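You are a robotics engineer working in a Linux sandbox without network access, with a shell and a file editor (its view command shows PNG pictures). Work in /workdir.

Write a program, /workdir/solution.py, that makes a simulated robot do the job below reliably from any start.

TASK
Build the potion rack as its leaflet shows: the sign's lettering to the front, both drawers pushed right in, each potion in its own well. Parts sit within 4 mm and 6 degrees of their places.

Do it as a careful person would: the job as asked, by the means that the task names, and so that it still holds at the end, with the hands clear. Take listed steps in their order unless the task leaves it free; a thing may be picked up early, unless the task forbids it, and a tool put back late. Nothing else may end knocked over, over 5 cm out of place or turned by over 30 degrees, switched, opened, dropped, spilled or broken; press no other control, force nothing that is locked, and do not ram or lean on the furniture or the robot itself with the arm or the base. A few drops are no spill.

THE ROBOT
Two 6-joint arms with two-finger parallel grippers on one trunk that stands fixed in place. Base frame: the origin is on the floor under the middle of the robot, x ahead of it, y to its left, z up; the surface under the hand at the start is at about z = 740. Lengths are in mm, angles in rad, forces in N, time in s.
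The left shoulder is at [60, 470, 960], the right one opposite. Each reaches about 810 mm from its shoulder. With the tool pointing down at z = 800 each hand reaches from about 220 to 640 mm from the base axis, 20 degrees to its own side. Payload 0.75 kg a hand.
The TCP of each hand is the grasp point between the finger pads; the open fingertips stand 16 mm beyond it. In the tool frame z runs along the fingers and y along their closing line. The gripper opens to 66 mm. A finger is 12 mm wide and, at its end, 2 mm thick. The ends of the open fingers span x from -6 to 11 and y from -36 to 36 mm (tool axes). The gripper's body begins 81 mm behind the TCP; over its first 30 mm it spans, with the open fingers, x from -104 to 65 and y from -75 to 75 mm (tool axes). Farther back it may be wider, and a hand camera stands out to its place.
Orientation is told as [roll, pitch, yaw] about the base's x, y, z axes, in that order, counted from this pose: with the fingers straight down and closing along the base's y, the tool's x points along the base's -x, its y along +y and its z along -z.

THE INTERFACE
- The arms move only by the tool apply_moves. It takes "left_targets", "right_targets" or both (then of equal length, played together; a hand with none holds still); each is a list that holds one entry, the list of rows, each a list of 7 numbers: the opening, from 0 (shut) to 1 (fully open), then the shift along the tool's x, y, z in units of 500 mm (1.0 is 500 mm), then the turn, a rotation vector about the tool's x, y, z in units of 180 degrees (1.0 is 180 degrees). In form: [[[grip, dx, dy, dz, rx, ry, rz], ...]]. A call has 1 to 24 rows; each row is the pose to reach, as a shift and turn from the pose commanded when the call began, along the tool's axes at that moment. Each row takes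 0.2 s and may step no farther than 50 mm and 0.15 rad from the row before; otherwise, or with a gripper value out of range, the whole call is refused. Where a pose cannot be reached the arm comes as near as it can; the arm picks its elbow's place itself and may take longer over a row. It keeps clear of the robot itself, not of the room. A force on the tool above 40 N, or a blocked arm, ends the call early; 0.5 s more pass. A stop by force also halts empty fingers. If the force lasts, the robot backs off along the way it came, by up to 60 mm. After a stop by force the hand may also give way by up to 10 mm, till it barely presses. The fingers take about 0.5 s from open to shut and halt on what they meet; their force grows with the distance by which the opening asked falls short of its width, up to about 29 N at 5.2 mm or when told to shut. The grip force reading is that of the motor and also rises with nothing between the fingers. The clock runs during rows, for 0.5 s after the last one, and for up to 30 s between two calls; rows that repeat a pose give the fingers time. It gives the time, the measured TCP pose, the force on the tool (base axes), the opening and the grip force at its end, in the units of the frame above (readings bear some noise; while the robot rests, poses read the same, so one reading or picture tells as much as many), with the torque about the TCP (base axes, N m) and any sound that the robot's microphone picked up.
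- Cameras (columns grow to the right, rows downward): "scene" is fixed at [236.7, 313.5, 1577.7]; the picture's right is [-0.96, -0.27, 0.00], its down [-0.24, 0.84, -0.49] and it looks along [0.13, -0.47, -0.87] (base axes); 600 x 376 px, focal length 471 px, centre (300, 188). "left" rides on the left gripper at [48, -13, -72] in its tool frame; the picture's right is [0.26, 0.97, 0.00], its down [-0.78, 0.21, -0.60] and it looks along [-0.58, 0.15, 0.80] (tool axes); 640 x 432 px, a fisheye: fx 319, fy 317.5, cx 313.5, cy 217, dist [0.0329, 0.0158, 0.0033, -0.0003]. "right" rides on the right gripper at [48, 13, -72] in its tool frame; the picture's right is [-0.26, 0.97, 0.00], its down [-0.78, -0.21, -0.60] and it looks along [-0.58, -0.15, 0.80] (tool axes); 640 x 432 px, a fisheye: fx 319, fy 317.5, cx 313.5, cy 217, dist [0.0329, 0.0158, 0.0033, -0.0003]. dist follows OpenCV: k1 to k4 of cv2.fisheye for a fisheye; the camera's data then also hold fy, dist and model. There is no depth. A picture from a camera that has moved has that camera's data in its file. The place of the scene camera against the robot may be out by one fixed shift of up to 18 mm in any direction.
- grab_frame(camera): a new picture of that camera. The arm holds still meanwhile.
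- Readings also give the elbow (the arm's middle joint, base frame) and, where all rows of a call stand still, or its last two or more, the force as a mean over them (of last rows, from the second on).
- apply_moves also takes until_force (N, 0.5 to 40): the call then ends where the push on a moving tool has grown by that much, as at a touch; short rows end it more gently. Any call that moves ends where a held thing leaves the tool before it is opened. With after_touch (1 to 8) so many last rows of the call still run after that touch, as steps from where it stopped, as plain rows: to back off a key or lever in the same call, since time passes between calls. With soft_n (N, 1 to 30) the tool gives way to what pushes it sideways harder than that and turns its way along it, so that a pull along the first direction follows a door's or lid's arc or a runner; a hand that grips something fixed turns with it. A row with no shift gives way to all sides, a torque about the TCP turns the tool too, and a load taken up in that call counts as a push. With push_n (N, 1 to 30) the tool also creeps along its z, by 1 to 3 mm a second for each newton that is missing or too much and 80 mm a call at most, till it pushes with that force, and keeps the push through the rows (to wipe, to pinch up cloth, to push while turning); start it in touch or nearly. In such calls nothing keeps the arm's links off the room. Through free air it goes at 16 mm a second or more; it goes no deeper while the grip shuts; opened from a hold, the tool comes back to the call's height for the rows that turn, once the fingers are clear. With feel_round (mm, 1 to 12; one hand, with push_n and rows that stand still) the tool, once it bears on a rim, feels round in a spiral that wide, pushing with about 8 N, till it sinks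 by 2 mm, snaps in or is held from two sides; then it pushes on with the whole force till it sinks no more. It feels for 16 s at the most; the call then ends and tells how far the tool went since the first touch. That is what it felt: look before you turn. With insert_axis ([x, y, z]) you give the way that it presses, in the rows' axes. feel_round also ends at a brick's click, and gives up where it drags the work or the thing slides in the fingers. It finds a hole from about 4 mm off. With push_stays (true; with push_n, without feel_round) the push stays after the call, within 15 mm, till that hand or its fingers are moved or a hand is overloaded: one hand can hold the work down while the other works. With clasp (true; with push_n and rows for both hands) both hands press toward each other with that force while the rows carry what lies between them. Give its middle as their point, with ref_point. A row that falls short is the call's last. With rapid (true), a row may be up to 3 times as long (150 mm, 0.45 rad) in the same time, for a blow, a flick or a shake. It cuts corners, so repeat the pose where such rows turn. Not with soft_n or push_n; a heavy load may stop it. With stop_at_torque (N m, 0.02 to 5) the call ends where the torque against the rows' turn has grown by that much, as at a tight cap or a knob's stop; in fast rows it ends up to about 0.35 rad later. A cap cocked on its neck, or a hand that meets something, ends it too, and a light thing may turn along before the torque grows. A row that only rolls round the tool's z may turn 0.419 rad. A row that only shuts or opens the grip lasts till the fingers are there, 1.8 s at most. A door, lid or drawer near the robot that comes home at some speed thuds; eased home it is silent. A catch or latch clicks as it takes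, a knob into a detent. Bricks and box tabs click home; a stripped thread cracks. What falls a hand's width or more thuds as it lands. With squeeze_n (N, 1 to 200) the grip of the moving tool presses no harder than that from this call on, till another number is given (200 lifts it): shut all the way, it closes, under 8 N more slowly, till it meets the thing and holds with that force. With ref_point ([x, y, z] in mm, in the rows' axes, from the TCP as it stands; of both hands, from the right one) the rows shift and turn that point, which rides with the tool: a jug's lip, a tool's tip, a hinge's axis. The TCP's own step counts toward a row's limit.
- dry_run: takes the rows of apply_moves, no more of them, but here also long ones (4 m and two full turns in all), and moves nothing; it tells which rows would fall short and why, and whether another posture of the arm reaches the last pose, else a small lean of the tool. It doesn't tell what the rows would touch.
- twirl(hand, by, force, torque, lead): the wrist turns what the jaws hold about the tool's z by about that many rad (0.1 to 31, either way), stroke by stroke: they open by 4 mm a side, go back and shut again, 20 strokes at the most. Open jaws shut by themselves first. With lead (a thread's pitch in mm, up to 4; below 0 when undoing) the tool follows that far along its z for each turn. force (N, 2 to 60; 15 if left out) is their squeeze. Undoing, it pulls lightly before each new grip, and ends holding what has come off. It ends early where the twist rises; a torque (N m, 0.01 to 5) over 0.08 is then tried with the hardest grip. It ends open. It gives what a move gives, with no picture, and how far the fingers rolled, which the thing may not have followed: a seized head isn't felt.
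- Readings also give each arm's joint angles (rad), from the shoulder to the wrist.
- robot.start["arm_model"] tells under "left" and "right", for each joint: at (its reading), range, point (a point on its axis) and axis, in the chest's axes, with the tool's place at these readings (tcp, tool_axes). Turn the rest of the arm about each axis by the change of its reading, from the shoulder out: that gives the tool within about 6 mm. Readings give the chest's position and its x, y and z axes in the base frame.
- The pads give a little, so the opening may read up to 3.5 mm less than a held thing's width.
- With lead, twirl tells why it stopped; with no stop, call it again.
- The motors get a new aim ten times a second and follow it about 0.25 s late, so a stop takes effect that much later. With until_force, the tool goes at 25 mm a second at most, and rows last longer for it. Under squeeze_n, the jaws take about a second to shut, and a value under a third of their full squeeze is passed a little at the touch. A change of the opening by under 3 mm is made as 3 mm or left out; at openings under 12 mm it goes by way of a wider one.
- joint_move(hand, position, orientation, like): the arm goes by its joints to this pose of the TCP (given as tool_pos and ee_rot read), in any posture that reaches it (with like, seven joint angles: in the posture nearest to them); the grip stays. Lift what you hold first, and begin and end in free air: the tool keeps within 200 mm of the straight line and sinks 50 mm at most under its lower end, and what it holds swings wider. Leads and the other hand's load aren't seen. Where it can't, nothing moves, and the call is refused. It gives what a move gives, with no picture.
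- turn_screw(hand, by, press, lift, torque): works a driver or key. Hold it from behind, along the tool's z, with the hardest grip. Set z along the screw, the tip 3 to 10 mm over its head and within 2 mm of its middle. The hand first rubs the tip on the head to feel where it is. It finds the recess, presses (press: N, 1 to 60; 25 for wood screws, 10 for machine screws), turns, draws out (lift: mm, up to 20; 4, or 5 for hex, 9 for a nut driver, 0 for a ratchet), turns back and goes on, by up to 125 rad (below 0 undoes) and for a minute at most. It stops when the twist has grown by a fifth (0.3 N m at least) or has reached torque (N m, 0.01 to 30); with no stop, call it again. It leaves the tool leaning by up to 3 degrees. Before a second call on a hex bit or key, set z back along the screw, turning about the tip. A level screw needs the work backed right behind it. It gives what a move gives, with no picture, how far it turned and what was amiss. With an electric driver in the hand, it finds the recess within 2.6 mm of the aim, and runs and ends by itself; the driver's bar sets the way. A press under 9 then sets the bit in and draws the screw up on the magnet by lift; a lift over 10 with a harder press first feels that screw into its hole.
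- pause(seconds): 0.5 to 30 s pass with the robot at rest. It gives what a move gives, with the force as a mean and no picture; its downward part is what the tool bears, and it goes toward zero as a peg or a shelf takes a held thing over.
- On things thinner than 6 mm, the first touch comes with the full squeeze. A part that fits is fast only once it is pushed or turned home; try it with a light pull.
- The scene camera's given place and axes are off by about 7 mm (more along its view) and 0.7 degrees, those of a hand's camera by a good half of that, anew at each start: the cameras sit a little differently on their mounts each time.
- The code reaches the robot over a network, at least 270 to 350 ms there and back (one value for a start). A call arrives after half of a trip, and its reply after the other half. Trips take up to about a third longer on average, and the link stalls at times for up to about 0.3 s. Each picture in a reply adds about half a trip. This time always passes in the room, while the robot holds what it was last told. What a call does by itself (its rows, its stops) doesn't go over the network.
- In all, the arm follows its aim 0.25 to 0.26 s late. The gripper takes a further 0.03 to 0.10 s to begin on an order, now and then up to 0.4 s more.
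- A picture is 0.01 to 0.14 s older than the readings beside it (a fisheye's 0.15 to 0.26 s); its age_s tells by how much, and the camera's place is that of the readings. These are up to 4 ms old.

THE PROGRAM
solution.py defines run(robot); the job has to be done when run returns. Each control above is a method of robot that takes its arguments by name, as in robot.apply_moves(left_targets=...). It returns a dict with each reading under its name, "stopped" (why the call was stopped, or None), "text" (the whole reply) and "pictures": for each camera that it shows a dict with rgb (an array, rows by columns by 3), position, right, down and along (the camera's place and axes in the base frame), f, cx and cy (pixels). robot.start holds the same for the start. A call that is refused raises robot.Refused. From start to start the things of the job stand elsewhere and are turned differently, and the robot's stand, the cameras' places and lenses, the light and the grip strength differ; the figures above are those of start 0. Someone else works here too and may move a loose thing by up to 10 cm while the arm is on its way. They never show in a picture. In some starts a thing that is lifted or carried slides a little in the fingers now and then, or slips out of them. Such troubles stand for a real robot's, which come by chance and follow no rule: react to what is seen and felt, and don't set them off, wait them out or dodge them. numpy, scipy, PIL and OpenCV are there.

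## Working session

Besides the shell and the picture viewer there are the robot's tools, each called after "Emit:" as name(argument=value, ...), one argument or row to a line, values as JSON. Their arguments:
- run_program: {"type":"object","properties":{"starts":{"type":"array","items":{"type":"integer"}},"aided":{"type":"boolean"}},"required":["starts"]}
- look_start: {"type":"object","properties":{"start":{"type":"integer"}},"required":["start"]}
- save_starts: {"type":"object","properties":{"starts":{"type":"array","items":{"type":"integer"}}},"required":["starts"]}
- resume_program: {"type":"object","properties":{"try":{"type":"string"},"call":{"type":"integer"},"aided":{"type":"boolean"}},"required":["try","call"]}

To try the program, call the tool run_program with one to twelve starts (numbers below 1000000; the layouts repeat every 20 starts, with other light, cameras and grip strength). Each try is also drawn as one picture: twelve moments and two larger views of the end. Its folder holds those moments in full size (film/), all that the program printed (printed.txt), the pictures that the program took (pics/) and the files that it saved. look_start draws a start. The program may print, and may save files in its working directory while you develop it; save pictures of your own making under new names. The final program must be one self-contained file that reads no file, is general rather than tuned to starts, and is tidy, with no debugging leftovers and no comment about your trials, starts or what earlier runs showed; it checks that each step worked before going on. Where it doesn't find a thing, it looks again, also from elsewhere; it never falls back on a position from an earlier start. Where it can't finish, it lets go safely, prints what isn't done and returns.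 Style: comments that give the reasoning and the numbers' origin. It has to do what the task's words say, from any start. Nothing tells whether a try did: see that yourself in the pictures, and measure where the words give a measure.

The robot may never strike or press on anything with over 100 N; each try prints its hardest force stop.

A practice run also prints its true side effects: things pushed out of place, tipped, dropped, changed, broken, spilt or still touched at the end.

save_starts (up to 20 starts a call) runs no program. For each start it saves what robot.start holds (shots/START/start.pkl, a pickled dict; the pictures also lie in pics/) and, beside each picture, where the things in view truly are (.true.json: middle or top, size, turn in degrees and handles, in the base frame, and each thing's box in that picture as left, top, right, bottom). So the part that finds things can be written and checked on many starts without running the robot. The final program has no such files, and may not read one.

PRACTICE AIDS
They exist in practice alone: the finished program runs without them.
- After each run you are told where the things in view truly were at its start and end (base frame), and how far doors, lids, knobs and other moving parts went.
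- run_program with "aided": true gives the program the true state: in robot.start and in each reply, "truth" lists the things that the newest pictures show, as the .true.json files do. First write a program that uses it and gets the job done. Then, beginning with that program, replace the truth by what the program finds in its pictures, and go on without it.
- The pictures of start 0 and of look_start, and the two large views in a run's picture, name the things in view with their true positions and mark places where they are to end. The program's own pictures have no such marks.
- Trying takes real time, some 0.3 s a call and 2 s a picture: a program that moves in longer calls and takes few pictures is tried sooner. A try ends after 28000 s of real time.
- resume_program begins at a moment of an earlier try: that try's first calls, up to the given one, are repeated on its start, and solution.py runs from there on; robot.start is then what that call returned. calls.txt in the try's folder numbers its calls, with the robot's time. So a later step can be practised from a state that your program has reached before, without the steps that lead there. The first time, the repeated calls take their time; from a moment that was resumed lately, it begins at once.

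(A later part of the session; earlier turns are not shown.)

```bash
cd /workdir && cat src/l_stock.py src/d_arm.py
```

```text
from k_seat import *

# ----------------------------------------------------------------------------
# Taking stock: at the start, and after every mishap
# ----------------------------------------------------------------------------

# Points in the plinth's frame and the directions from which to look at them. The first two show the two
# groups of parts, and with the rest the views take in the whole board and the bench beside it.
ROUND = (((0, 200, 30), (0.5, 0, -1)), ((-10, -220, 0), (0.5, 0, -1)), ((-100, -60, 0), (0, 0, -1)),
         ((-10, -220, 0), (0.2, 0.6, -1)), ((60, -120, 0), (0.2, 0.3, -1)), ((-80, -360, 0), (0, 0, -1)),
         ((-100, 100, 0), (0, 0, -1)), ((0, 200, 30), (0.3, -0.6, -1)), ((60, 120, 0), (0.2, -0.3, -1)),
         ((-40, 360, 0), (0, 0, -1)), ((-100, -500, 0), (0, 0, -1)), ((-100, 500, 0), (0, 0, -1)))
PAPER = tones((223, 206, 176)), np.array([0.25, 0.04, 0.05])  # the leaflet's white, and how much it varies


def find_rack(bench):
    """Anchors the frame on the plinth and tells each arm where it stands against it. Gives the two views."""
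    views = []
    for arm in bench.arms[::-1]:
        picture = bench.calibrate_camera(arm, bench.robot.start["pictures"][arm.name])
        elsewhere = [(0, 0), (-60, -120), (-60, 120), (60, -200), (60, 200)]
        has_moved = arm.aim_is_exact  # then that picture is stale
        seen = None if has_moved else see_plinth(arm, bench.view(arm, picture))
        while seen is None:
            if not elsewhere:
                raise Stuck(f"the {arm.name} hand's camera doesn't find the plinth")
            if go_to_see(bench, [arm], apply(bench.plinth.pose, (*elsewhere.pop(0), 0)), (0.4, 0, -1), 360):
                picture = bench.picture(arm)
                seen = see_plinth(arm, bench.view(arm, picture))
        if not views:
            bench.plinth.local = shift(*seen[:2, 3], BOARD_LEVEL) @ turn(EZ, np.arctan2(seen[1, 0], seen[0, 0]) / DEG)
        arm.error.unanchor(bench.plinth.pose[:3, 3])
        arm.error.learn(arm.q, bench.plinth.pose @ inv(seen) @ arm.hand.pose, spread(3, 0.5))
        views.append(bench.look(arm, picture=picture))
    return views


def seek(bench, search, part, tumbled, reach):
    """Tries the part's last pose, the rails, its places in the rack, and all within reach (mm) of where it was."""
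    area = bench.plinth.pose[:2, 3] + np.array([(-230, -600), (230, 600)])
    likely = [(bench.board.pose @ shift(x, y) @ turn(EZ, yaw + half), 1)
              for name, x, y, yaw, _ in RAILS for half in (0, 180) if name == part.name]
    if part.drift is not None:
        likely += [(shift(z=up) @ place.pose, 5) for step in leaflet_steps(bench.plinth) for place in step
                   for up in (0, 8) if place.name == part.name]
        middle = apply(part.pose, part.shape.middle)[:2]
        area = np.clip(middle + [[-reach], [reach]], *area)
        likely = [(part.pose, 4)] + [(where, lean) for where, lean in likely if within(area, where[:2, 3])]
    elif search.find(part, likely):
        return True
    likely += search.suggestions(part.name, area, RESTS[:1], 0, False)
    # A fallen part may lie flat, across a rail or another part, on the rack's pegs, or lean on the rack.
    for lean, perched in ((0, False), (10, False), (6, True), (25, True)) * tumbled:
        likely += search.suggestions(part.name, area, RESTS, lean, perched)
    return search.find(part, likely)


def search_in(bench, views):
    return Search(views, bench.board, [bench.stand, *(body for body in bench.things[1:] if body.parent is None)])


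def borne_out(bench, part, views):
    """From afar a part can look much the same upside down. So it is sought once more, in close views from two sides."""
    middle = apply(part.pose, part.shape.middle)
    for side in 1, -1:
        arm = go_to_see(bench, bench.arms, middle, (0.5, 0.9 * side, -1), 210)
        views = views + ([bench.look(arm)] if arm else [])
    return seek(bench, search_in(bench, views[-4:]), part, True, 35)


def find_missing(bench, views=()):
    """Looks from ever more places until all parts are known: round where a part was, then all over the bench."""
    views, first_time = list(views), not bench.parts
    sights = [(apply(part.pose, part.shape.middle), direction) for part in bench.missing[:1] if not first_time
              for direction in ((0.3, 0, -1), (0.4, 0.6, -1), (0.4, -0.6, -1))]
    sights += [(apply(bench.plinth.pose, target), direction) for target, direction in ROUND]
    for count, (target, direction) in enumerate(sights, 1):
        arm = go_to_see(bench, bench.arms, target, direction)
        views = views[-4:] + ([bench.look(arm)] if arm else [])
        if arm and count >= 2:
            search = search_in(bench, views)
            for part in list(bench.missing):
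                last = part.local
                found = seek(bench, search, part, not first_time or count > 4, 170 if count <= 3 else 1000)
                if found and (first_time or borne_out(bench, part, views)):
                    bench.regain(part)
                else:
                    part.local = last
            if not bench.missing:
                return
    bench.in_vain("can't find the " + " and the ".join(part.name for part in bench.missing))


def rate_leaflet(view, wheres):
    """For each pose, at how many points of the leaflet's foot and ends the picture is white only on the inner side."""
    foot = [[(2.5, y, 5), (-5, y, 0)] for y in range(-200, 201, 10)]
    ends = [[(z / 2, side * y, z) for y in (205, 215)] for z in range(10, 121, 10) for side in (-1, 1)]
    rim = np.array(foot + ends).reshape(-1, 3)
    pixels = view.pixels(rim @ wheres[:, :3, :3].transpose(0, 2, 1) + wheres[:, None, :3, 3])
    white = likeness(tones(view.sample(pixels) ** (1 / GAMMA)) - view.cast, *PAPER)
    shown = view.shows(pixels)
    return ((white[:, ::2] - white[:, 1::2]) * shown[:, ::2] * shown[:, 1::2]).sum(1)


def find_leaflet(bench):
    """Narrows the room that is kept for the leaflet down to where it stands, if two views show that clearly."""
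    views = [bench.look(arm) for side in (1, -1)
             if (arm := go_to_see(bench, bench.arms, apply(bench.plinth.pose, (180, 90 * side, 30)), (0.7, 0, -1), 380))]
    best, ranges = (0, np.array([190, 0, 0])), np.array([60, 160, 15])
    for count, share in (20000, 1), (2000, 0.1):
        guesses = best[1] + RANDOM.uniform(-share, share, (count, 3)) * ranges
        wheres = np.array([bench.plinth.pose @ shift(x, y, -9) @ turn(EZ, yaw) for x, y, yaw in guesses])
        best = best_rated([best, *zip(sum((rate_leaflet(view, wheres) for view in views), np.zeros(count)), guesses)])
    if best[0] > 30:  # a right pose gets 60 or more
        x, y, yaw = best[1]
        bench.leaflet = Body("leaflet", shift(x - 6, y, -9) @ turn(EZ, yaw), SHAPES["leaflet"], bench.plinth)


def get_clear(bench, arm):
    """Draws a hand that is close to things away from them."""
    if room_at(bench, arm, arm.q) < 10:
        arm.trim[:] = 0
        arm.play(np.linspace(arm.q, way_out(bench, arm, arm.q), 6)[1:])


def find_in_hand(bench, arm):
    """Finds a part that has swung round in the fingers, for which it takes the other hand's view from the side."""
    part, other = arm.held, bench.other(arm)
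    if arm.hand.pose[2, 3] < BOARD_LEVEL + 170:  # its far end may still rest on something
        arm.play(np.linspace(arm.q, raised(arm, arm.q, 90), 10)[1:])
    bench.parts.remove(part)
    views = [bench.look(arm)]
    bench.parts.append(part)
    middle, across = apply(arm.hand.pose, PINCH), arm.hand.pose[:3, 1]
    outward = unit(middle - other.kinematics.shoulder)
    options = [viewpoint(bench, other, middle, outward + side * across, distance)
               for side in (1, -1) for distance in (240, 320, 420)]
    _, tool = cheapest(options)
    if tool is not None:
        other.opening = OPENING
        travel(bench, other, tool)
        bench.parts.remove(part)
        views.append(bench.look(other))
        # The two hands' errors differ by up to 6 mm, so this view is lined up with the holding fingers.
        views[1].camera.doubt = spread(3.5, 0.1)
        fit = Fit(views[1:], bench.bodies, arm.fingers).run()
        fit.restore(fit.results if fit.support(*arm.fingers)[1] > 0.6 else fit.priors)
        views[1].camera.doubt = spread(0.7, 0.1)
        bench.parts.append(part)
    pinch, before = arm.grasp.tool @ shift(*PINCH), part.local
    part.local = inv(arm.grasp.tool)
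    doubt, strays = spread((3, 1, 3), (2, 6, 2), pinch), spread((5, 0, 5), (0, 35, 0), pinch)
    count, share = refit(part, views, bench.bodies, doubt, strays, 60)
    park(bench, other)
    found = count >= 20 and share > 0.6
    has_moved = max(apart(inv(before), inv(part.local))) > 3  # mm or degrees; the view from the side is no better
    part.attach(arm.hand, inv(part.local if found and has_moved else before), PINCH)
    part.doubtful &= not found
    if part.doubtful:
        raise Mishap(f"can't make out how the {part.name} sits in the fingers")


def check_hold(bench, arm):
    """Brings up to date how a part sits in the fingers."""
    part, was_in_doubt = arm.held, arm.held.doubtful
    bench.look(arm, part)
    if was_in_doubt or part.support[1] < part.unswung:
        find_in_hand(bench, arm)
        if not has_slid(arm):
            part.unswung = THERE  # a false alarm: held like this, it shows no better
    has_slid(arm)


def regain_bearings(bench):
    """The board has been pushed, or a hand isn't where it seems. Each arm finds the rack again from above.

    A fit only finds it from about 2 cm off, so it is begun from several guesses.
    """
    for arm in bench.arms:
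        if go_to_see(bench, [arm], bench.plinth.pose[:3, 3], (0.6, 0, -1), 380):
            picture, state, tries = bench.picture(arm), arm.error.state, []
            strays = arm.error.unanchor(bench.plinth.pose[:3, 3])
            for guess in np.zeros(3), *RANDOM.normal(size=(12, 3)):
                arm.error.state = state + strays @ guess
                fit = bench.fit(arm, bench.view(arm, picture))
                tries.append((merit(*fit.support(*bench.landmarks)) + 5 * (not tries), arm.error.state))
                fit.restore(fit.priors)
            arm.error.state = best_rated(tries)[1]
            bench.look(arm, picture=picture)


def take_stock(bench):
    """Finds out what the hands still hold, gets them clear, and finds again whatever isn't where it was."""
    for arm in bench.arms:
        part = arm.held
        if part:
            arm.grip(0)
            if not arm.grasp.fits(arm.width):
                print(f"the {part.name} has slipped out")
                arm.held, part.doubtful = None, True
                for other in bench.parts:
                    if other.parent is None and not other.place:
                        other.lay(other.pose, 2, 2)  # it may have been hit
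                part.lay(shift(z=BOARD_LEVEL - apply(part.pose, part.shape.corners)[:, 2].min()) @ part.pose, 5, 5)
        get_clear(bench, arm)
    if bench.astray:
        regain_bearings(bench)
    for arm in bench.arms:
        if arm.held:
            check_hold(bench, arm)
    for part in [part for part in bench.parts if part.doubtful and part.parent is None]:
        bench.lose(part)
    if bench.missing:
        find_missing(bench)
from c_vision import *

# ----------------------------------------------------------------------------
# One arm: where its hand truly is, and how to bring it somewhere
# ----------------------------------------------------------------------------

OPENING = 66.0
ROW_UNITS = 500, 500, 500, np.pi, np.pi, np.pi
FINGER_SHAPES = {side: Shape(*finger_solids(side), spacing=1.5) for side in (-1, 1)}


class Mishap(Exception):
    """A step didn't go as planned. The job then takes stock and tries again."""


class NoWay(Mishap):
    """An arm can't get where it was sent, but it has met nothing."""


class Stuck(Exception):
    """The job can't be finished."""


class PoseError:
    """A Kalman filter for the difference between the hand's true pose and the one read from the motors.

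    Its state: the joints' offsets (6), their give under the arm's weight (6), a shift of the shoulder (3)
    and a twist of the hand (6) that holds only near the posture of the last look.
    """

    PRIOR = np.concatenate([np.array([1.2, 1.5, 1.5, 3, 3, 3, 0, 2, 2, 3, 3, 3]) * DEG, [6, 6, 4],
                            [2, 2, 2], [0.5 * DEG] * 3]) ** 2
    NEAR = 0.5  # rad: over such a change of posture the local twist is forgotten

    def __init__(self, kinematics):
        self.kinematics = kinematics
        self.state, self.doubt, self.last = np.zeros(21), np.diag(self.PRIOR), np.zeros(6)

    def _levers(self, q):
        """The hand's lever about each joint against gravity, in arm lengths."""
        points, axes, tool = self.kinematics.frames(q)
        return (np.cross(apply(tool, (-15, 0, -110)) - points, -EZ) * axes).sum(1) / (600, 600, 400, 200, 200, 200)

    def _kept(self, q):
        return np.concatenate([np.ones(15), np.full(6, np.exp(-0.5 * ((q - self.last) ** 2).sum() / self.NEAR ** 2))])

    def true_pose(self, q):
        state = self.state * self._kept(q)
        return (shift(*state[12:15]) @ self.kinematics.tool(q + state[:6] + state[6:12] * self._levers(q))
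                @ from_twist(state[15:]))

    def joints_for(self, tool):
        """The joint readings at which the hand truly has this pose."""
        q = self.last
        for _ in range(4):
            state = self.state * self._kept(q)
            q = (self.kinematics.joints(shift(*-state[12:15]) @ tool @ inv(from_twist(state[15:])))
                 - state[:6] - state[6:12] * self._levers(q))
        return q

    def _spread(self, q):
        kept, jacobian = self._kept(q), self.kinematics.jacobian(q + self.state[:6])
        doubt = self.doubt * np.outer(kept, kept) + np.diag(self.PRIOR * (1 - kept ** 2))
        doubt[15:, 15:] += spread(0.5, 0.12)  # the readings' noise
        shoulder = np.vstack([self.kinematics.tool(q)[:3, :3].T, np.zeros((3, 3))])
        return doubt, np.hstack([jacobian, jacobian * self._levers(q), shoulder, np.eye(6)])

    def unsettle(self, q):
        """Allows for the joints' backlash, about a degree each, which a push on the hand can take up."""
        effect = self.kinematics.jacobian(q) * DEG
        self.state, self.doubt, self.last = self.state * self._kept(q), self._spread(q)[0], q
        self.doubt[15:, 15:] += effect @ effect.T

    def unanchor(self, anchor):
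        """Allows for the anchor's own error. To the arm, that is a turn of its waist and a shift of its shoulder.

        Gives the changes of the state for a typical error along x, along y and about z.
        """
        effect = np.zeros((21, 3))
        effect[12:15] = np.column_stack([EX, EY, np.cross(EZ, self.kinematics.shoulder - anchor)])
        effect[0, 2] = self.kinematics.hand_sign
        effect *= 25, 25, 5 * DEG
        self.doubt = self.doubt + effect @ effect.T
        return effect

    def doubt_at(self, q):
        doubt, effect = self._spread(q)
        return effect @ doubt @ effect.T

    def learn(self, q, tool, tool_doubt):
        """Takes in the outcome of a fit that began from true_pose(q) and doubt_at(q)."""
        doubt, effect = self._spread(q)
        before = effect @ doubt @ effect.T
        gain = doubt @ effect.T @ np.linalg.inv(before)
        self.state, self.last = self.state * self._kept(q), q
        for _ in range(3):
            self.state = self.state + gain @ to_twist(inv(self.true_pose(q)) @ tool)
        self.doubt = doubt - gain @ (before - tool_doubt) @ gain.T


class Arm:
    # Measured in free air, for each joint, in rad: the command leads the reading by LEAD_UP while the angle
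    # grows and by LEAD_DOWN while it shrinks. The shoulder's large figure is the arm's weight at 480 mm.
    LEAD_UP = np.array([3, -3.5, 4, 4, 6, 3.5]) / 1000
    LEAD_DOWN = np.array([-3, -40, -14, -3, -6, -4]) / 1000
    STIFFNESS = np.array([120, 165, 180, 70, 120, 20]) * 1000.0  # N mm / rad, from pressing on the board

    def __init__(self, robot, name):
        self.robot, self.name = robot, name
        self.kinematics = Kinematics(robot.start["arm_model"][name], robot.start["chest position"])
        self.error = PoseError(self.kinematics)
        self.hand = Body(name + " hand", np.eye(4), Shape([], palm_solids(self.kinematics.hand_sign)))
        self.fingers = [Body(name + " finger", np.eye(4), FINGER_SHAPES[side], self.hand) for side in (-1, 1)]
        self.note(robot.start)
        mount = inv(self.read) @ camera_pose(robot.start["pictures"][name])
        self.camera = Body(name + " camera", mount, None, self.hand)
        self.opening, self.held, self.grasp = OPENING, None, None
        self.heading, self.trim = np.zeros(6), np.zeros((2, 6))
        self.aim, self.aim_is_exact = self.read, False

    @property
    def bodies(self):
        return [self.hand, *self.fingers]

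    def note(self, reply):
        axes = Rotation.from_euler("xyz", reply[self.name + "_ee_rot"]).as_matrix() @ FINGERS_DOWN
        self.read = pose(reply[self.name + "_tool_pos"], axes)
        self.q = self.kinematics.joints(self.read)
        self.width = reply[self.name + "_width"]
        self.hand.local = self.error.true_pose(self.q)
        self.set_fingers(self.width)

    def set_fingers(self, width):
        for side, finger in zip((-1, 1), self.fingers):
            finger.local = shift(y=side * width / 2)

    def _lead(self, q):
        """What the command must be ahead of the reading to get the joints through their friction."""
        lever = np.linalg.norm((self.kinematics.tool(q)[:3, 3] - self.kinematics.shoulder)[:2])
        down = self.LEAD_DOWN * (1, 0.25 + 0.75 * lever / 480, 1, 1, 1, 1) + self.trim[0]
        return down + (self.LEAD_UP + self.trim[1] - down) * (self.heading + 1) / 2

    def _send(self, aims, **options):
        """Plays the aims as rows, 24 to a call."""
        while aims:
            rows = [[self.opening / OPENING, *(to_twist(inv(self.aim) @ aim) / ROW_UNITS).tolist()]
                    for aim in aims[:24]]
            try:
                reply = self.robot.apply_moves(**{self.name + "_targets": [rows]}, **options)
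            except self.robot.Refused as refusal:
                raise NoWay(f"the {self.name} arm's move was refused: {refusal}") from refusal
            self.note(reply)
            if reply["stopped"] or "out of reach" in reply["text"]:
                self.aim, self.aim_is_exact = self.read, False
                if reply["stopped"]:
                    raise Mishap(f"the {self.name} arm has {reply['stopped']}")
                raise NoWay(f"the {self.name} arm doesn't reach")
            self.aim, aims = aims[:24][-1], aims[24:]

    def resync(self):
        """Rows count from the commanded pose, which isn't told; a joint move on the spot sets it. Needs free air."""
        if not self.aim_is_exact:
            aim = self.kinematics.tool(self.q + self._lead(self.q))
            angles = Rotation.from_matrix(aim[:3, :3] @ FINGERS_DOWN).as_euler("xyz")
            try:
                self.note(self.robot.joint_move(hand=self.name, position=aim[:3, 3].tolist(),
                                                orientation=angles.tolist(), like=np.insert(self.q, 2, 0).tolist()))
                self.aim, self.aim_is_exact = aim, True
            except self.robot.Refused:
                pass  # the leads' trim makes up for it until the next chance

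    def play(self, postures, force=None, **options):
        """Goes through the postures, one to a row. With force (N, base frame) it leans on what is in its way."""
        aims, previous = [], self.q
        for q in postures:
            motion, load, previous = q - previous, 0, q
            if force is not None:
                # The joints are kept on the point of going where it pushes, whatever else they do meanwhile.
                jacobian = self.kinematics.jacobian(q)
                push = np.append(force @ self.kinematics.tool(q)[:3, :3], np.zeros(3))
                motion, load = np.linalg.solve(jacobian, 10 * unit(push)), jacobian.T @ push / self.STIFFNESS
            self.heading = np.clip(self.heading + motion / 0.002, -1, 1)
            aim, last = self.kinematics.tool(q + self._lead(q) + load), (aims or [self.aim])[-1]
            steps = int(max(np.divide(apart(last, aim), (45, 8)))) + 1  # a row may step 50 mm and 8.6 degrees
            aims += [between(last, aim, (k + 1) / steps) for k in range(steps)]
        self._send(aims + aims[-1:], **options)

    def line(self, target, step=20.0):
        """Postures along the straight line to a true pose, step mm (or a third as many degrees) apart."""
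        steps = int(max(np.divide(apart(self.hand.pose, target), (step, step / 3)))) + 1
        return [self.error.joints_for(between(self.hand.pose, target, (k + 1) / steps)) for k in range(steps)]

    def move(self, target, step=20.0, **options):
        """A straight move through free air; what it misses by trims the leads."""
        postures = self.line(target, step)
        self.play(postures, **options)
        miss = np.clip(postures[-1] - self.q, -0.015, 0.015)
        self.trim = np.clip(self.trim + miss * (0.35 + 0.2 * np.outer((-1, 1), self.heading)), -0.025, 0.025)

    def settle(self, target, mm=1.0, degrees=0.6, tries=5):
        for _ in range(tries):
            if max(np.divide(apart(self.hand.pose, target), (mm, degrees))) < 1:
                break
            self.move(target)

    def give(self, direction):
        """How far the fingertips yield to a push along a direction, in mm/N."""
        levers = self.kinematics.jacobian(self.q)[:3].T @ (direction @ self.read[:3, :3])
        return (levers ** 2 / self.STIFFNESS).sum()

    def grip(self, opening):
        self.opening = opening
        self._send([self.aim] * 3)
```

```bash
cd /workdir && cat src/f_plan.py
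```

```text
from e_bench import *

# ----------------------------------------------------------------------------
# Grasps, clearances and paths
# ----------------------------------------------------------------------------

PINCH = np.array([4.4, 0, 11])  # the middle of the patch with which the fingertips hold, in the tool's frame
FINGERTIPS = np.array([4.4, 0, 16])
FAR = 25.0  # gaps beyond this aren't worked out
ROOMY = 20.0  # twice what a moving hand strays from its path
JOINT_STEPS = np.array([0.05, 0.05, 0.07, 0.1, 0.1, 0.12])  # rad to a row, which is up to about 35 mm


def gap(shape, where, other, other_where):
    """The distance between two shapes; below 0 where they overlap."""
    relative, least = inv(other_where) @ where, FAR
    if np.linalg.norm(apply(relative, shape.middle) - other.middle) < shape.radius + other.radius + FAR:
        for a, b, a_in_b in (shape, other, relative), (other, shape, inv(relative)):
            points = apply(a_in_b, a.wires)
            points = points[((points > b.low - FAR) & (points < b.high + FAR)).all(1)]
            least = min(least, b.gaps(points).min(initial=FAR))
    return least


@functools.lru_cache(None)
def hand_shape(hand_sign, opening):
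    fingers = [moved(shift(y=side * opening / 2), solid) for side in (-1, 1) for solid in sum(finger_solids(side), [])]
    return Shape([], fingers + palm_solids(hand_sign))


class Grasp:
    """The tool's pose in a part's frame. flaw rates it for carrying, seating_flaw for fitting the part in."""

    def __init__(self, tool, width, flaw, seating_flaw):
        self.tool, self.width, self.flaw, self.seating_flaw = tool, width, flaw, seating_flaw
        self.pinch = apply(tool, PINCH)
        self.wide, self.loose = int(min(width + 18, OPENING)), int(min(width + 8, OPENING))

    def fits(self, width):
        """The pads give, so the opening reads up to 3.5 mm less than the part's width."""
        return max(self.width - 4, 0.6) < width < self.width + 2.5


# Where each kind of part can be pinched: the point, the closing line, the width, and the two flaws.
# Only one of the places that a part's symmetry makes alike is listed.
NEVER = np.inf
PINCHES = {
    "side": [((x, 0, z), EY, 8, flaw, seating) for x, z, flaw, seating in (
        (-42, 36, 0.8, 3), (-22, 38, 0.3, 0.2), (-4, 40, 0.1, 0), (0, 56, 0, 0.4), (2, 78, 0, 1.5), (20, 44, 0, 0.9),
        (22, 81, 0, 2), (44, 40, 0.3, 3), (44, 70, 0.2, 4), (44, 105, 0.2, 8), (44, 138, 0.3, NEVER))]
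    + [((44, y, z), EX, 24, 2 + abs(y) / 3, NEVER) for y in (-3, 0, 3) for z in (112, 135)]
    + [((-52, y, 32), EZ, 36, 3.5, NEVER) for y in (-3, 3)],
    "divider": [((x, 0, z), EY, 8, 0, seating) for x, z, seating in ((0, 32, 0), (-11, 32, 0.2), (-24, 34, 2.5))]
    + [((x, y, z), EZ, width, 3, NEVER) for x, z, width in ((-32, 31.5, 35), (-10, 24.5, 49)) for y in (-3, 3)]
    + [((0, y, 4), EX, 44, 3, NEVER) for y in (-3, 3)],
    "tread": [((0, y, 9), EX, 42, y / 100, y / 25) for y in (0, 10, 20, 35)]
    + [((0, 66, 9), EX, 42, 0.8, NEVER), ((0, 76, 7), EZ, 14, 1, NEVER), ((-12, 0, 7), EZ, 14, 1, 3),
       ((0, 50, 5), EX, 42, 1.5, NEVER)],
    "sign": [((0, y, z), EX, 6, abs(y) / 80, abs(y) / 60)
             for y, z in ((0, 27), (-24, 26), (24, 26), (-48, 25), (48, 25), (-72, 22), (72, 22))]
    + [((x, y, width / 2), EZ, width, 3 + abs(y) / 80, NEVER) for x in (-3.5, 3.5)
       for y, width in ((0, 40), (-42, 38), (42, 38), (-76, 33), (76, 33))],
    "drawer": [((-19, 0, 21), EY, 57, 0.2, 0), ((6, 0, 21), EY, 57, 0, 3)]
    + [((-27.5, y, 27), EX, 5, 0.5, 0.5) for y in (-15, 15)] + [((6, y, 23), EY, 3, 1, NEVER) for y in (-27, 27)]
    + [((6, y, 15.5), EZ, 31, 2, NEVER) for y in (-25, 25)],
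    "potion": [((0, 0, 21), EY, 22, 0, 0), ((0, 0, 44), EY, 9.4, 1, 2), ((0, 0, 25), EZ, 50, 3, NEVER)],
}
SYMMETRIES = {"divider": 2, "tread": 2, "potion": 24}  # turns about z that leave a part the same


def pinching(point, across, angles):
    """The tool's poses that shut on a point along a line, coming at it from these angles round that line."""
    for angle, sign in itertools.product(angles, (1, -1)):
        along = rot(across * angle * DEG) @ np.roll(across, 1)
        yield pose(point, np.column_stack([np.cross(sign * across, along), sign * across, along])) @ shift(*-PINCH)


def gets_round(shape, grasp, skew=np.eye(4)):
    """Whether the open hand clears the part, and both fingers meet it as they shut, even if the hand is 3 mm out."""
    def distance(hand, tool):
        return gap(hand, tool, shape, np.eye(4))

    tool = grasp.tool @ skew
    return (all(distance(FINGER_SHAPES[side], tool @ shift(x, side * (grasp.width / 2 - 3), -3)) < 0
                for side in (-1, 1) for x in (-3, 3))
            and distance(hand_shape(0, int(grasp.width + 3)), grasp.tool) > 0.3
            and all(distance(hand_shape(0, grasp.wide), tool @ shift(z=-back)) > 3.5 for back in (-3, 20, 45)))


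@functools.lru_cache(None)
def grasps_of(name):
    """All ways of coming at the pinches in which the hand clears the part itself."""
    # The upper tread goes in between the posts, where a few degrees count.
    angles = np.arange(0, 360, 7.5 if name == "tread" else 15)
    found = [Grasp(tool, width, *flaws) for point, across, width, *flaws in PINCHES[name.split()[-1]]
             for tool in pinching(point, across, angles)]
    found = [grasp for grasp in found if gets_round(SHAPES[name], grasp)]
    if name == "tread":
        # With one finger in a well, the hand stays in front of the posts and can lean, which gives more reach.
        found += [Grasp(tool, 11.5, 1.5, 2) for y in (-WELL_Y, WELL_Y)
                  for tool in pinching((-15.2, y, 13), EX, (250, 255, 270, 285, 290))]
    return found


def symmetries_of(name):
    count = SYMMETRIES.get(name.split()[-1], 1)
    return [turn(EZ, 360 * k / count) for k in range(count)]


def posture_flaw(arm, tools):
    """Rates the postures for a stack of tool poses; infinite where the arm can't work in them."""
    tools = shift(*-arm.error.state[12:15]) @ tools
    q = arm.kinematics.joints(tools) - arm.error.state[:6]
    stretch, wrist = arm.kinematics.stretch(tools), q[..., 4] / DEG
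    margin = np.minimum(q - arm.kinematics.limits[:, 0], arm.kinematics.limits[:, 1] - q).min(-1)
    # The arm is straight at 606 mm. A straight wrist is singular, and a folded one nears the forearm.
    flaw = (np.maximum(stretch - 555, 0) / 25) ** 2 + (np.maximum(45 - wrist, 0) / 12) ** 2
    flaw = flaw + (np.maximum(wrist - 92, 0) / 12) ** 2 + 0.1 * q[..., 3] ** 2 + 0.03 * q[..., 5] ** 2
    return np.where((stretch < 598) & (wrist > 22) & (wrist < 112) & (margin > 0.12), flaw, np.inf)


def crowding(arm, opening, tools, obstacles):
    """Rates how near the hand comes to the obstacles in these poses; infinite where it would touch."""
    shape, flaw = hand_shape(arm.kinematics.hand_sign, opening), 0.0
    for body in obstacles:
        where = body.pose
        least = min(gap(shape, tool, body.shape, where) for tool in tools)
        if least < 1:
            return np.inf
        # Within 3.5 mm the hand's error may make it graze, which is harmless on the board and the plinth.
        nearness = (max(12 - least, 0) / 5) ** 2 + 3 * max(3.5 - least, 0)
        flaw += nearness * (0.3 if body.name in ("board", "plinth") else 1)
    return flaw


def forearm_points(arm, q):
    points = arm.kinematics.frames(q + arm.error.state[:6])[0] + arm.error.state[12:15]
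    return np.linspace(points[2], points[3], 8)


def room_at(bench, arm, q):
    """The least gap between the arm, with what it holds, and all else."""
    tool, other = arm.error.true_pose(q), bench.other(arm)
    moving = [(hand_shape(arm.kinematics.hand_sign, int(max(arm.opening, arm.width))), tool)]
    if arm.held:
        moving.append((arm.held.shape, tool @ arm.held.local))
    obstacles = bench.obstacles(arm.held) + other.bodies
    least = min(gap(*mover, body.shape, body.pose) for mover in moving for body in obstacles)
    # A forearm is taken as 40 mm in radius.
    own, others = forearm_points(arm, q), forearm_points(other, other.q)
    least = min([least, np.linalg.norm(own[:, None] - others, axis=2).min() - 80]
                + [shape.gaps(apply(inv(where), others)).min() - 40 for shape, where in moving]
                + [body.shape.gaps(apply(inv(body.pose), own)).min() - 40 for body in obstacles])
    return least


def raised(arm, q, height):
    """The posture so much higher, drawn in toward the shoulder as far as the reach asks for."""
    tool = shift(z=height) @ arm.kinematics.tool(q)
    inward = unit((arm.kinematics.shoulder - apply(tool, (0, 0, -HAND))) * (1, 1, 0))
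    for _ in range(30):
        if arm.kinematics.stretch(tool) > 590:
            tool = shift(*8 * inward) @ tool
    return arm.kinematics.joints(tool)


def way_out(bench, arm, q):
    """The posture 35 mm on, in the direction that gives the most room; the same one if none gives more.

    Out of a long narrow, such as beside a post, it is twice as far.
    """
    def options(length):
        for rank, direction in enumerate(directions, 1):
            tools = np.array([shift(*share * length * direction) @ tool for share in (0.15, 0.35, 0.65, 1)])
            postures = arm.kinematics.joints(tools)
            rooms = [min(room_at(bench, arm, posture), ROOMY) for posture in postures]
            if arm.kinematics.stretch(tools).max() < 600 and min(rooms) > own - 1:
                yield sum(rooms) - rank, postures[-1], rooms[-1]

    tool, own = arm.kinematics.tool(q), min(room_at(bench, arm, q), ROOMY)
    back, best = -tool[:3, 2], (4 * own + 2, q, own)
    directions = (EZ, back, unit(EZ + back), unit(EZ - EX), -EX) if arm.held else (back, unit(EZ + back), EZ)
    for length, enough in (35, ROOMY), (70, 12):
        if best[2] < enough:
            best = best_rated([best, *options(length)])
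    return best[1]


def plan_path(bench, arm, goal):
    """Postures, one to a row, that lead to the goal posture: straight if there is room, else over the top."""
    def distance(a, b):
        mm, degrees = apart(arm.kinematics.tool(a), arm.kinematics.tool(b))
        return mm + 1.5 * degrees  # a degree moves the far end of a part by 1.5 mm

    def room(q, wanted, growth):
        """The room at a posture, or None if it is too little. Near the path's ends it need only grow from theirs."""
        needed = min(wanted, *(own - 1 + growth * distance(q, end) for end, own in ends))
        found = room_at(bench, arm, q) if q[4] > 0.25 else -np.inf
        return found if found >= needed else None

    def rows(corners, *needs):
        coarse = [start]
        for a, b in zip(corners, corners[1:]):
            coarse.extend(np.linspace(a, b, int(np.ceil(np.abs((b - a) / JOINT_STEPS).max())) + 1)[1:])
        rooms = {0: ends[0][1]}
        for k in 1 + random.permutation(len(coarse) - 1):
            rooms[k] = room(coarse[k], *needs)
            if rooms[k] is None:
                return None
        # The less room, the shorter the rows: the arm then strays less, and no corner slips between two checks.
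        path = []
        for k, (a, b) in enumerate(zip(coarse, coarse[1:])):
            least = min(rooms[k], rooms[k + 1])
            steps = np.linspace(a, b, int(distance(a, b) / max(1.2 * least, 8)) + 2 if least < FAR else 2)[1:]
            if any(room(q, *needs) is None for q in steps[:-1]):
                return None
            path.extend(steps)
        return path or [goal]

    random, start, limits = np.random.default_rng(0), arm.q, arm.kinematics.limits
    ends = [(q, room_at(bench, arm, q)) for q in (start, goal)]
    outs = [way_out(bench, arm, q) for q in (start, goal)]
    heights = sorted(itertools.product((0, 50, 110, 180), repeat=2), key=sum)
    needs = (ROOMY, 0.25, 0), (ROOMY, 0.25, 1), (14, 0.15, 0), (14, 0.1, 3), (8, 0.04, 3), (7, 0.01, 2)
    for wanted, growth, strays in needs:
        for rises, _ in itertools.product(heights, range(max(strays, 1))):
            first, last = (raised(arm, q, rise) if rise else q for q, rise in zip(outs, rises))
            stray = (first + last) / 2 + random.normal((0, -0.3, 0, 0, 0, 0), (0.25, 0.2, 0.25, 0.4, 0.3, 0.7))
            corners = np.array([start, outs[0], first, stray if strays else first, last, outs[1], goal])
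            if ((corners[2:] > limits[:, 0]) & (corners[2:] < limits[:, 1])).all():
                if path := rows(corners, wanted, growth):
                    return path
    return None
```

```bash
cd /workdir && grep -n "" runs/059_start548/log.txt | sed -n '150,330p' | cut -c1-230
```

```text
150:      lean203 cmd[ 0.  -2.   1.2  0.  -4.   0. ] now[-0.1  0.8  2.6  0.5 -3.6 -0.4] F[ 2.7  2.9 13.8] depth 10.0
151:      lean204 cmd[ 0.   0.   1.2  0.  -2.5  0. ] now[-0.5  0.1  2.6  0.4 -2.6 -0.6] F[-1.4 -1.1  9.7] depth 10.0
152:   look205 r marks=96,0.97 hand[ 0.2  0.1 -0.2 -0.1 -0.1 -0. ] tread=74,0.99 w=41.5 slid[ 4.6 14.5] at[-29.7   0.4  63.   -5.2  -0.6  -0.4] err[-0.8 -0.9  1. ]
153:[206] !!     seating lower tread -> False [-0.6 -1.7 27.8 -5.8 -0.4 -0.6]
154:   look208 r marks=64,0.79 hand[ 0.3 -0.6 -0.7  0.2 -0.   0.1] tread=93,0.99 w=41.5 slid[ 4.5 14.4] at[-30.6   0.7  87.9   0.1  -6.9  -0.1] err[-0.5 -2.3  0.9] side:19,0.27
155:[208] !! the tread has slid in the fingers
156:== checkpoint 208
157:   look211 r marks=68,0.76 hand[ 0.3  1.   0.1  0.1 -0.  -0.1] tread=98,0.95 w=41.5 slid[0.  0.1] at[-67.5   0.8  85.1   0.1  -6.9   0. ] err[-1.3 -1.2  1.1] side:17,0.06
158:[211] hand_over tread [291.9 -50.8 884.9] L 0.3 p[ 0 35 9] z[-4 -7 -7] cam[-3 7 -6] str515
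159:   look214 r marks=24,1.00 hand[ 0.3 -0.4 -0.3  0.1 -0.1 -0.2] tread=75,0.85 w=41.6 slid[ 3.9 19.2] at[-186.5   69.6  130.3   35.8  -81.   142. ] err[-1.8  1.6  1.4]
160:   look216 l marks=407,0.61 hand[ 0.2  0.7  0.6 -0.2  0.   0.2] tread=41,0.77 at[-185.    68.1  128.4   38.   -78.5  144. ] err[1.  1.3 0.7] side:115,0.03 DOUBT:side
161:[216] !! the side isn't where it was
162:== checkpoint 216
163:   look218 r marks=23,0.96 hand[ 0.1  0.  -0.1  0.  -0.  -0.1] tread=72,0.78 w=41.6 slid[ 4.9 18.4] at[-186.2   67.8  130.1   37.8  -81.7  140.5] err[-0.3  0.8  2.1] DOUBT:side
164:[218] find_missing ['side']
165:   look222 l marks=394,0.99 hand[-0.3  0.5 -0.5  0.2 -0.1 -0. ]
166:   look224 l marks=432,0.99 hand[-0.8  0.5  0.4 -0.  -0.1  0.1]
167:   seek side (True, 170) False  6s
168:   look226 l marks=471,0.97 hand[-0.1  0.3 -0.3 -0.2 -0.1 -0. ]
169:   seek side (True, 170) False  10s
170:   look228 l marks=368,0.99 hand[-0.6  0.1  0.1  0.1  0.1  0.1]
171:   seek side (True, 1000) False  24s
172:   look230 l marks=318,0.99 hand[-0.7  0.3  0.3 -0.   0.2 -0.1]
173:   seek side (True, 1000) False  34s
174:   look232 l marks=388,0.98 hand[-0.7  0.9 -0.3 -0.1 -0.2 -0. ]
175:   seek side (True, 1000) False  28s
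176:   look236 l marks=350,0.99 hand[-0.3 -0.1  0.3 -0.  -0.   0.1]
177:   seek side (True, 1000) True [ -71.5 -395.    -5.   -53.1   89.3  -90.9] err[ 0.2 -3.8  0. ] 41s
178:   seek side (True, 35) True [ -71.1 -396.4   -6.   -53.2   89.2  -91. ] err[ 0.6 -5.2 -0.9] 31s
179:[236] seat lower tread R 1.6 p[ 0 21 4] z[-0 3 -9] cam[-0 -9 -3] str503 pivot[0. 0. 0.] entry[-2.  -1.3 12.6  0.  -7.   0. ]
180:   look242 r marks=71,0.98 hand[-0.5 -0.7 -1.   0.1 -0.  -0.1] tread=82,0.83 w=41.4 slid[1.5 1.3] at[ -6.  -10.6 113.    2.9 -10.   -1.5] err[0.7 0.  1.9]
181:   SHORT ['right hand out of reach, approached as far as the arm can: row 4 (row 4: the arm would meet the other arm; short by 8.0 mm and 0.017 rad)']
182:[243] !! the right arm doesn't reach
183:== checkpoint 243
184:   SHORT ['left hand out of reach, approached as far as the arm can: row 1 (row 1: the arm would meet the other arm; short by 31.0 mm and 0.035 rad)']
185:[244] !! the left arm doesn't reach
186:== checkpoint 244
187:   SHORT ['left hand out of reach, approached as far as the arm can: row 1 (row 1: the arm would meet the other arm; short by 38.0 mm and 0.052 rad)']
188:[245] !! the left arm doesn't reach
189:== checkpoint 245
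190:   SHORT ['left hand out of reach, approached as far as the arm can: row 1 (row 1: the arm would meet the other arm; short by 38.0 mm and 0.052 rad)']
191:[246] !! the left arm doesn't reach
192:== checkpoint 246
193:   SHORT ['left hand out of reach, approached as far as the arm can: row 1 (row 1: the arm would meet the other arm; short by 38.0 mm and 0.052 rad)']
194:[247] !! the left arm doesn't reach
195:== checkpoint 247
196:   SHORT ['left hand out of reach, approached as far as the arm can: row 1 (row 1: the arm would meet the other arm; short by 38.0 mm and 0.052 rad)']
197:[248] !! the left arm doesn't reach
198:== checkpoint 248
199:   SHORT ['left hand out of reach, approached as far as the arm can: row 1 (row 1: the arm would meet the other arm; short by 39.0 mm and 0.052 rad)']
200:[249] !! the left arm doesn't reach
201:== checkpoint 249
202:   SHORT ['left hand out of reach, approached as far as the arm can: row 1 (row 1: the arm would meet the other arm; short by 38.0 mm and 0.052 rad)']
203:[250] !! the left arm doesn't reach
204:== checkpoint 250
205:   SHORT ['left hand out of reach, approached as far as the arm can: row 1 (row 1: the arm would meet the other arm; short by 38.0 mm and 0.052 rad)']
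206:[251] !! the left arm doesn't reach
207:== checkpoint 251
208:   SHORT ['left hand out of reach, approached as far as the arm can: row 1 (row 1: the arm would meet the other arm; short by 38.0 mm and 0.052 rad)']
209:[252] !! the left arm doesn't reach
210:== checkpoint 252
211:   SHORT ['left hand out of reach, approached as far as the arm can: row 1 (row 1: the arm would meet the other arm; short by 38.0 mm and 0.052 rad)']
212:[253] !! the left arm doesn't reach
213:== checkpoint 253
214:   SHORT ['left hand out of reach, approached as far as the arm can: row 1 (row 1: the arm would meet the other arm; short by 39.0 mm and 0.052 rad)']
215:[254] !! the left arm doesn't reach
216:== checkpoint 254
217:   SHORT ['left hand out of reach, approached as far as the arm can: row 1 (row 1: the arm would meet the other arm; short by 38.0 mm and 0.052 rad)']
218:[255] !! the left arm doesn't reach
219:== checkpoint 255
220:   SHORT ['left hand out of reach, approached as far as the arm can: row 1 (row 1: the arm would meet the other arm; short by 38.0 mm and 0.052 rad)']
221:[256] !! the left arm doesn't reach
222:== checkpoint 256
223:   SHORT ['left hand out of reach, approached as far as the arm can: row 1 (row 1: the arm would meet the other arm; short by 38.0 mm and 0.052 rad)']
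224:[257] !! the left arm doesn't reach
225:== checkpoint 257
226:   SHORT ['left hand out of reach, approached as far as the arm can: row 1 (row 1: the arm would meet the other arm; short by 38.0 mm and 0.052 rad)']
227:[258] !! the left arm doesn't reach
228:== checkpoint 258
229:   SHORT ['left hand out of reach, approached as far as the arm can: row 1 (row 1: the arm would meet the other arm; short by 24.0 mm and 0.035 rad)']
230:[259] !! the left arm doesn't reach
231:== checkpoint 259
232:   SHORT ['left hand out of reach, approached as far as the arm can: row 1 (row 1: the arm would meet the other arm; short by 23.0 mm and 0.035 rad)']
233:[260] !! the left arm doesn't reach
234:== checkpoint 260
235:   SHORT ['left hand out of reach, approached as far as the arm can: row 1 (row 1: the arm would meet the other arm; short by 24.0 mm and 0.035 rad)']
236:[261] !! the left arm doesn't reach
237:== checkpoint 261
238:   SHORT ['left hand out of reach, approached as far as the arm can: row 1 (row 1: the arm would meet the other arm; short by 24.0 mm and 0.035 rad)']
239:[262] !! the left arm doesn't reach
240:== checkpoint 262
241:   SHORT ['left hand out of reach, approached as far as the arm can: row 1 (row 1: the arm would meet the other arm; short by 24.0 mm and 0.035 rad)']
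242:[263] !! the left arm doesn't reach
243:== checkpoint 263
244:   SHORT ['left hand out of reach, approached as far as the arm can: row 1 (row 1: the arm would meet the other arm; short by 24.0 mm and 0.035 rad)']
245:[264] !! the left arm doesn't reach
246:== checkpoint 264
247:   SHORT ['left hand out of reach, approached as far as the arm can: row 1 (row 1: the arm would meet the other arm; short by 23.0 mm and 0.035 rad)']
248:[265] !! the left arm doesn't reach
249:== checkpoint 265
250:   SHORT ['left hand out of reach, approached as far as the arm can: row 1 (row 1: the arm would meet the other arm; short by 24.0 mm and 0.035 rad)']
251:[266] !! the left arm doesn't reach
252:== checkpoint 266
253:   SHORT ['left hand out of reach, approached as far as the arm can: row 1 (row 1: the arm would meet the other arm; short by 24.0 mm and 0.035 rad)']
254:[267] !! the left arm doesn't reach
255:== checkpoint 267
256:   SHORT ['left hand out of reach, approached as far as the arm can: row 1 (row 1: the arm would meet the other arm; short by 24.0 mm and 0.035 rad)']
257:[268] !! the left arm doesn't reach
258:== checkpoint 268
259:   SHORT ['left hand out of reach, approached as far as the arm can: row 1 (row 1: the arm would meet the other arm; short by 24.0 mm and 0.035 rad)']
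260:[269] !! the left arm doesn't reach
261:== checkpoint 269
262:   SHORT ['left hand out of reach, approached as far as the arm can: row 1 (row 1: the arm would meet the other arm; short by 24.0 mm and 0.035 rad)']
263:[270] !! the left arm doesn't reach
264:== checkpoint 270
265:   SHORT ['left hand out of reach, approached as far as the arm can: row 1 (row 1: the arm would meet the other arm; short by 24.0 mm and 0.035 rad)']
266:[271] !! the left arm doesn't reach
267:== checkpoint 271
268:   SHORT ['left hand out of reach, approached as far as the arm can: row 1 (row 1: the arm would meet the other arm; short by 22.0 mm and 0.017 rad)']
269:[272] !! the left arm doesn't reach
270:== checkpoint 272
271:   SHORT ['left hand out of reach, approached as far as the arm can: row 1 (row 1: the arm would meet the other arm; short by 24.0 mm and 0.035 rad)']
272:[273] !! the left arm doesn't reach
273:== checkpoint 273
274:   SHORT ['left hand out of reach, approached as far as the arm can: row 1 (row 1: the arm would meet the other arm; short by 24.0 mm and 0.035 rad)']
275:[274] !! the left arm doesn't reach
276:== checkpoint 274
277:   SHORT ['left hand out of reach, approached as far as the arm can: row 1 (row 1: the arm would meet the other arm; short by 24.0 mm and 0.035 rad)']
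278:[275] !! the left arm doesn't reach
279:== checkpoint 275
280:   SHORT ['left hand out of reach, approached as far as the arm can: row 1 (row 1: the arm would meet the other arm; short by 23.0 mm and 0.035 rad)']
281:[276] !! the left arm doesn't reach
282:== checkpoint 276
283:   SHORT ['left hand out of reach, approached as far as the arm can: row 1 (row 1: the arm would meet the other arm; short by 24.0 mm and 0.035 rad)']
284:[277] !! the left arm doesn't reach
285:== checkpoint 277
286:   SHORT ['left hand out of reach, approached as far as the arm can: row 1 (row 1: the arm would meet the other arm; short by 24.0 mm and 0.035 rad)']
287:[278] !! the left arm doesn't reach
288:[278] !! giving up: too many tries
289:[278] !! not in place: left side
290:[278] !! not in place: lower tread
291:[278] !! not in place: upper tread
292:[278] !! not in place: sign
293:[278] !! not in place: left drawer
294:[278] !! not in place: right drawer
295:[278] !! not in place: blue potion
296:[278] !! not in place: green potion
297:[278] !! not in place: red potion
298:[278] !! not in place: yellow potion
299:   SHORT ['left hand out of reach, approached as far as the arm can: row 1 (row 1: the arm would meet the other arm; short by 24.0 mm and 0.035 rad)']
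300:[279] !! the left arm doesn't reach
301:[279] !! REFUSED joint_move it found no way there; nothing moved
302:[279] !! no free path for the left arm
303:[280] put_down [309.3 116.3 749.2   0.1   0.1  -7.8]
304:[280] !! REFUSED joint_move it found no way there; nothing moved
305:   SHORT ['right hand out of reach, approached as far as the arm can: row 24 (row 24: the arm would meet the other arm; short by 5.0 mm and 0.0 rad)']
306:[282] !! the right arm doesn't reach
307:   SHORT ['right hand out of reach, approached as far as the arm can: row 1 (row 1: the arm would meet the other arm; short by 3.0 mm and 0.0 rad)']
308:   SOUND 284 heard: thud
309:   SHORT ['right hand out of reach, approached as far as the arm can: row 1 (row 1: the arm would meet the other arm; short by 7.0 mm and 0.0 rad)']
310:[285] !! the right arm doesn't reach
311:   SHORT ['right hand out of reach, approached as far as the arm can: row 1 (row 1: the arm would meet the other arm; short by 5.0 mm and 0.0 rad)']
312:[287] !! the right arm doesn't reach
313:[287] !! real 853 s
```

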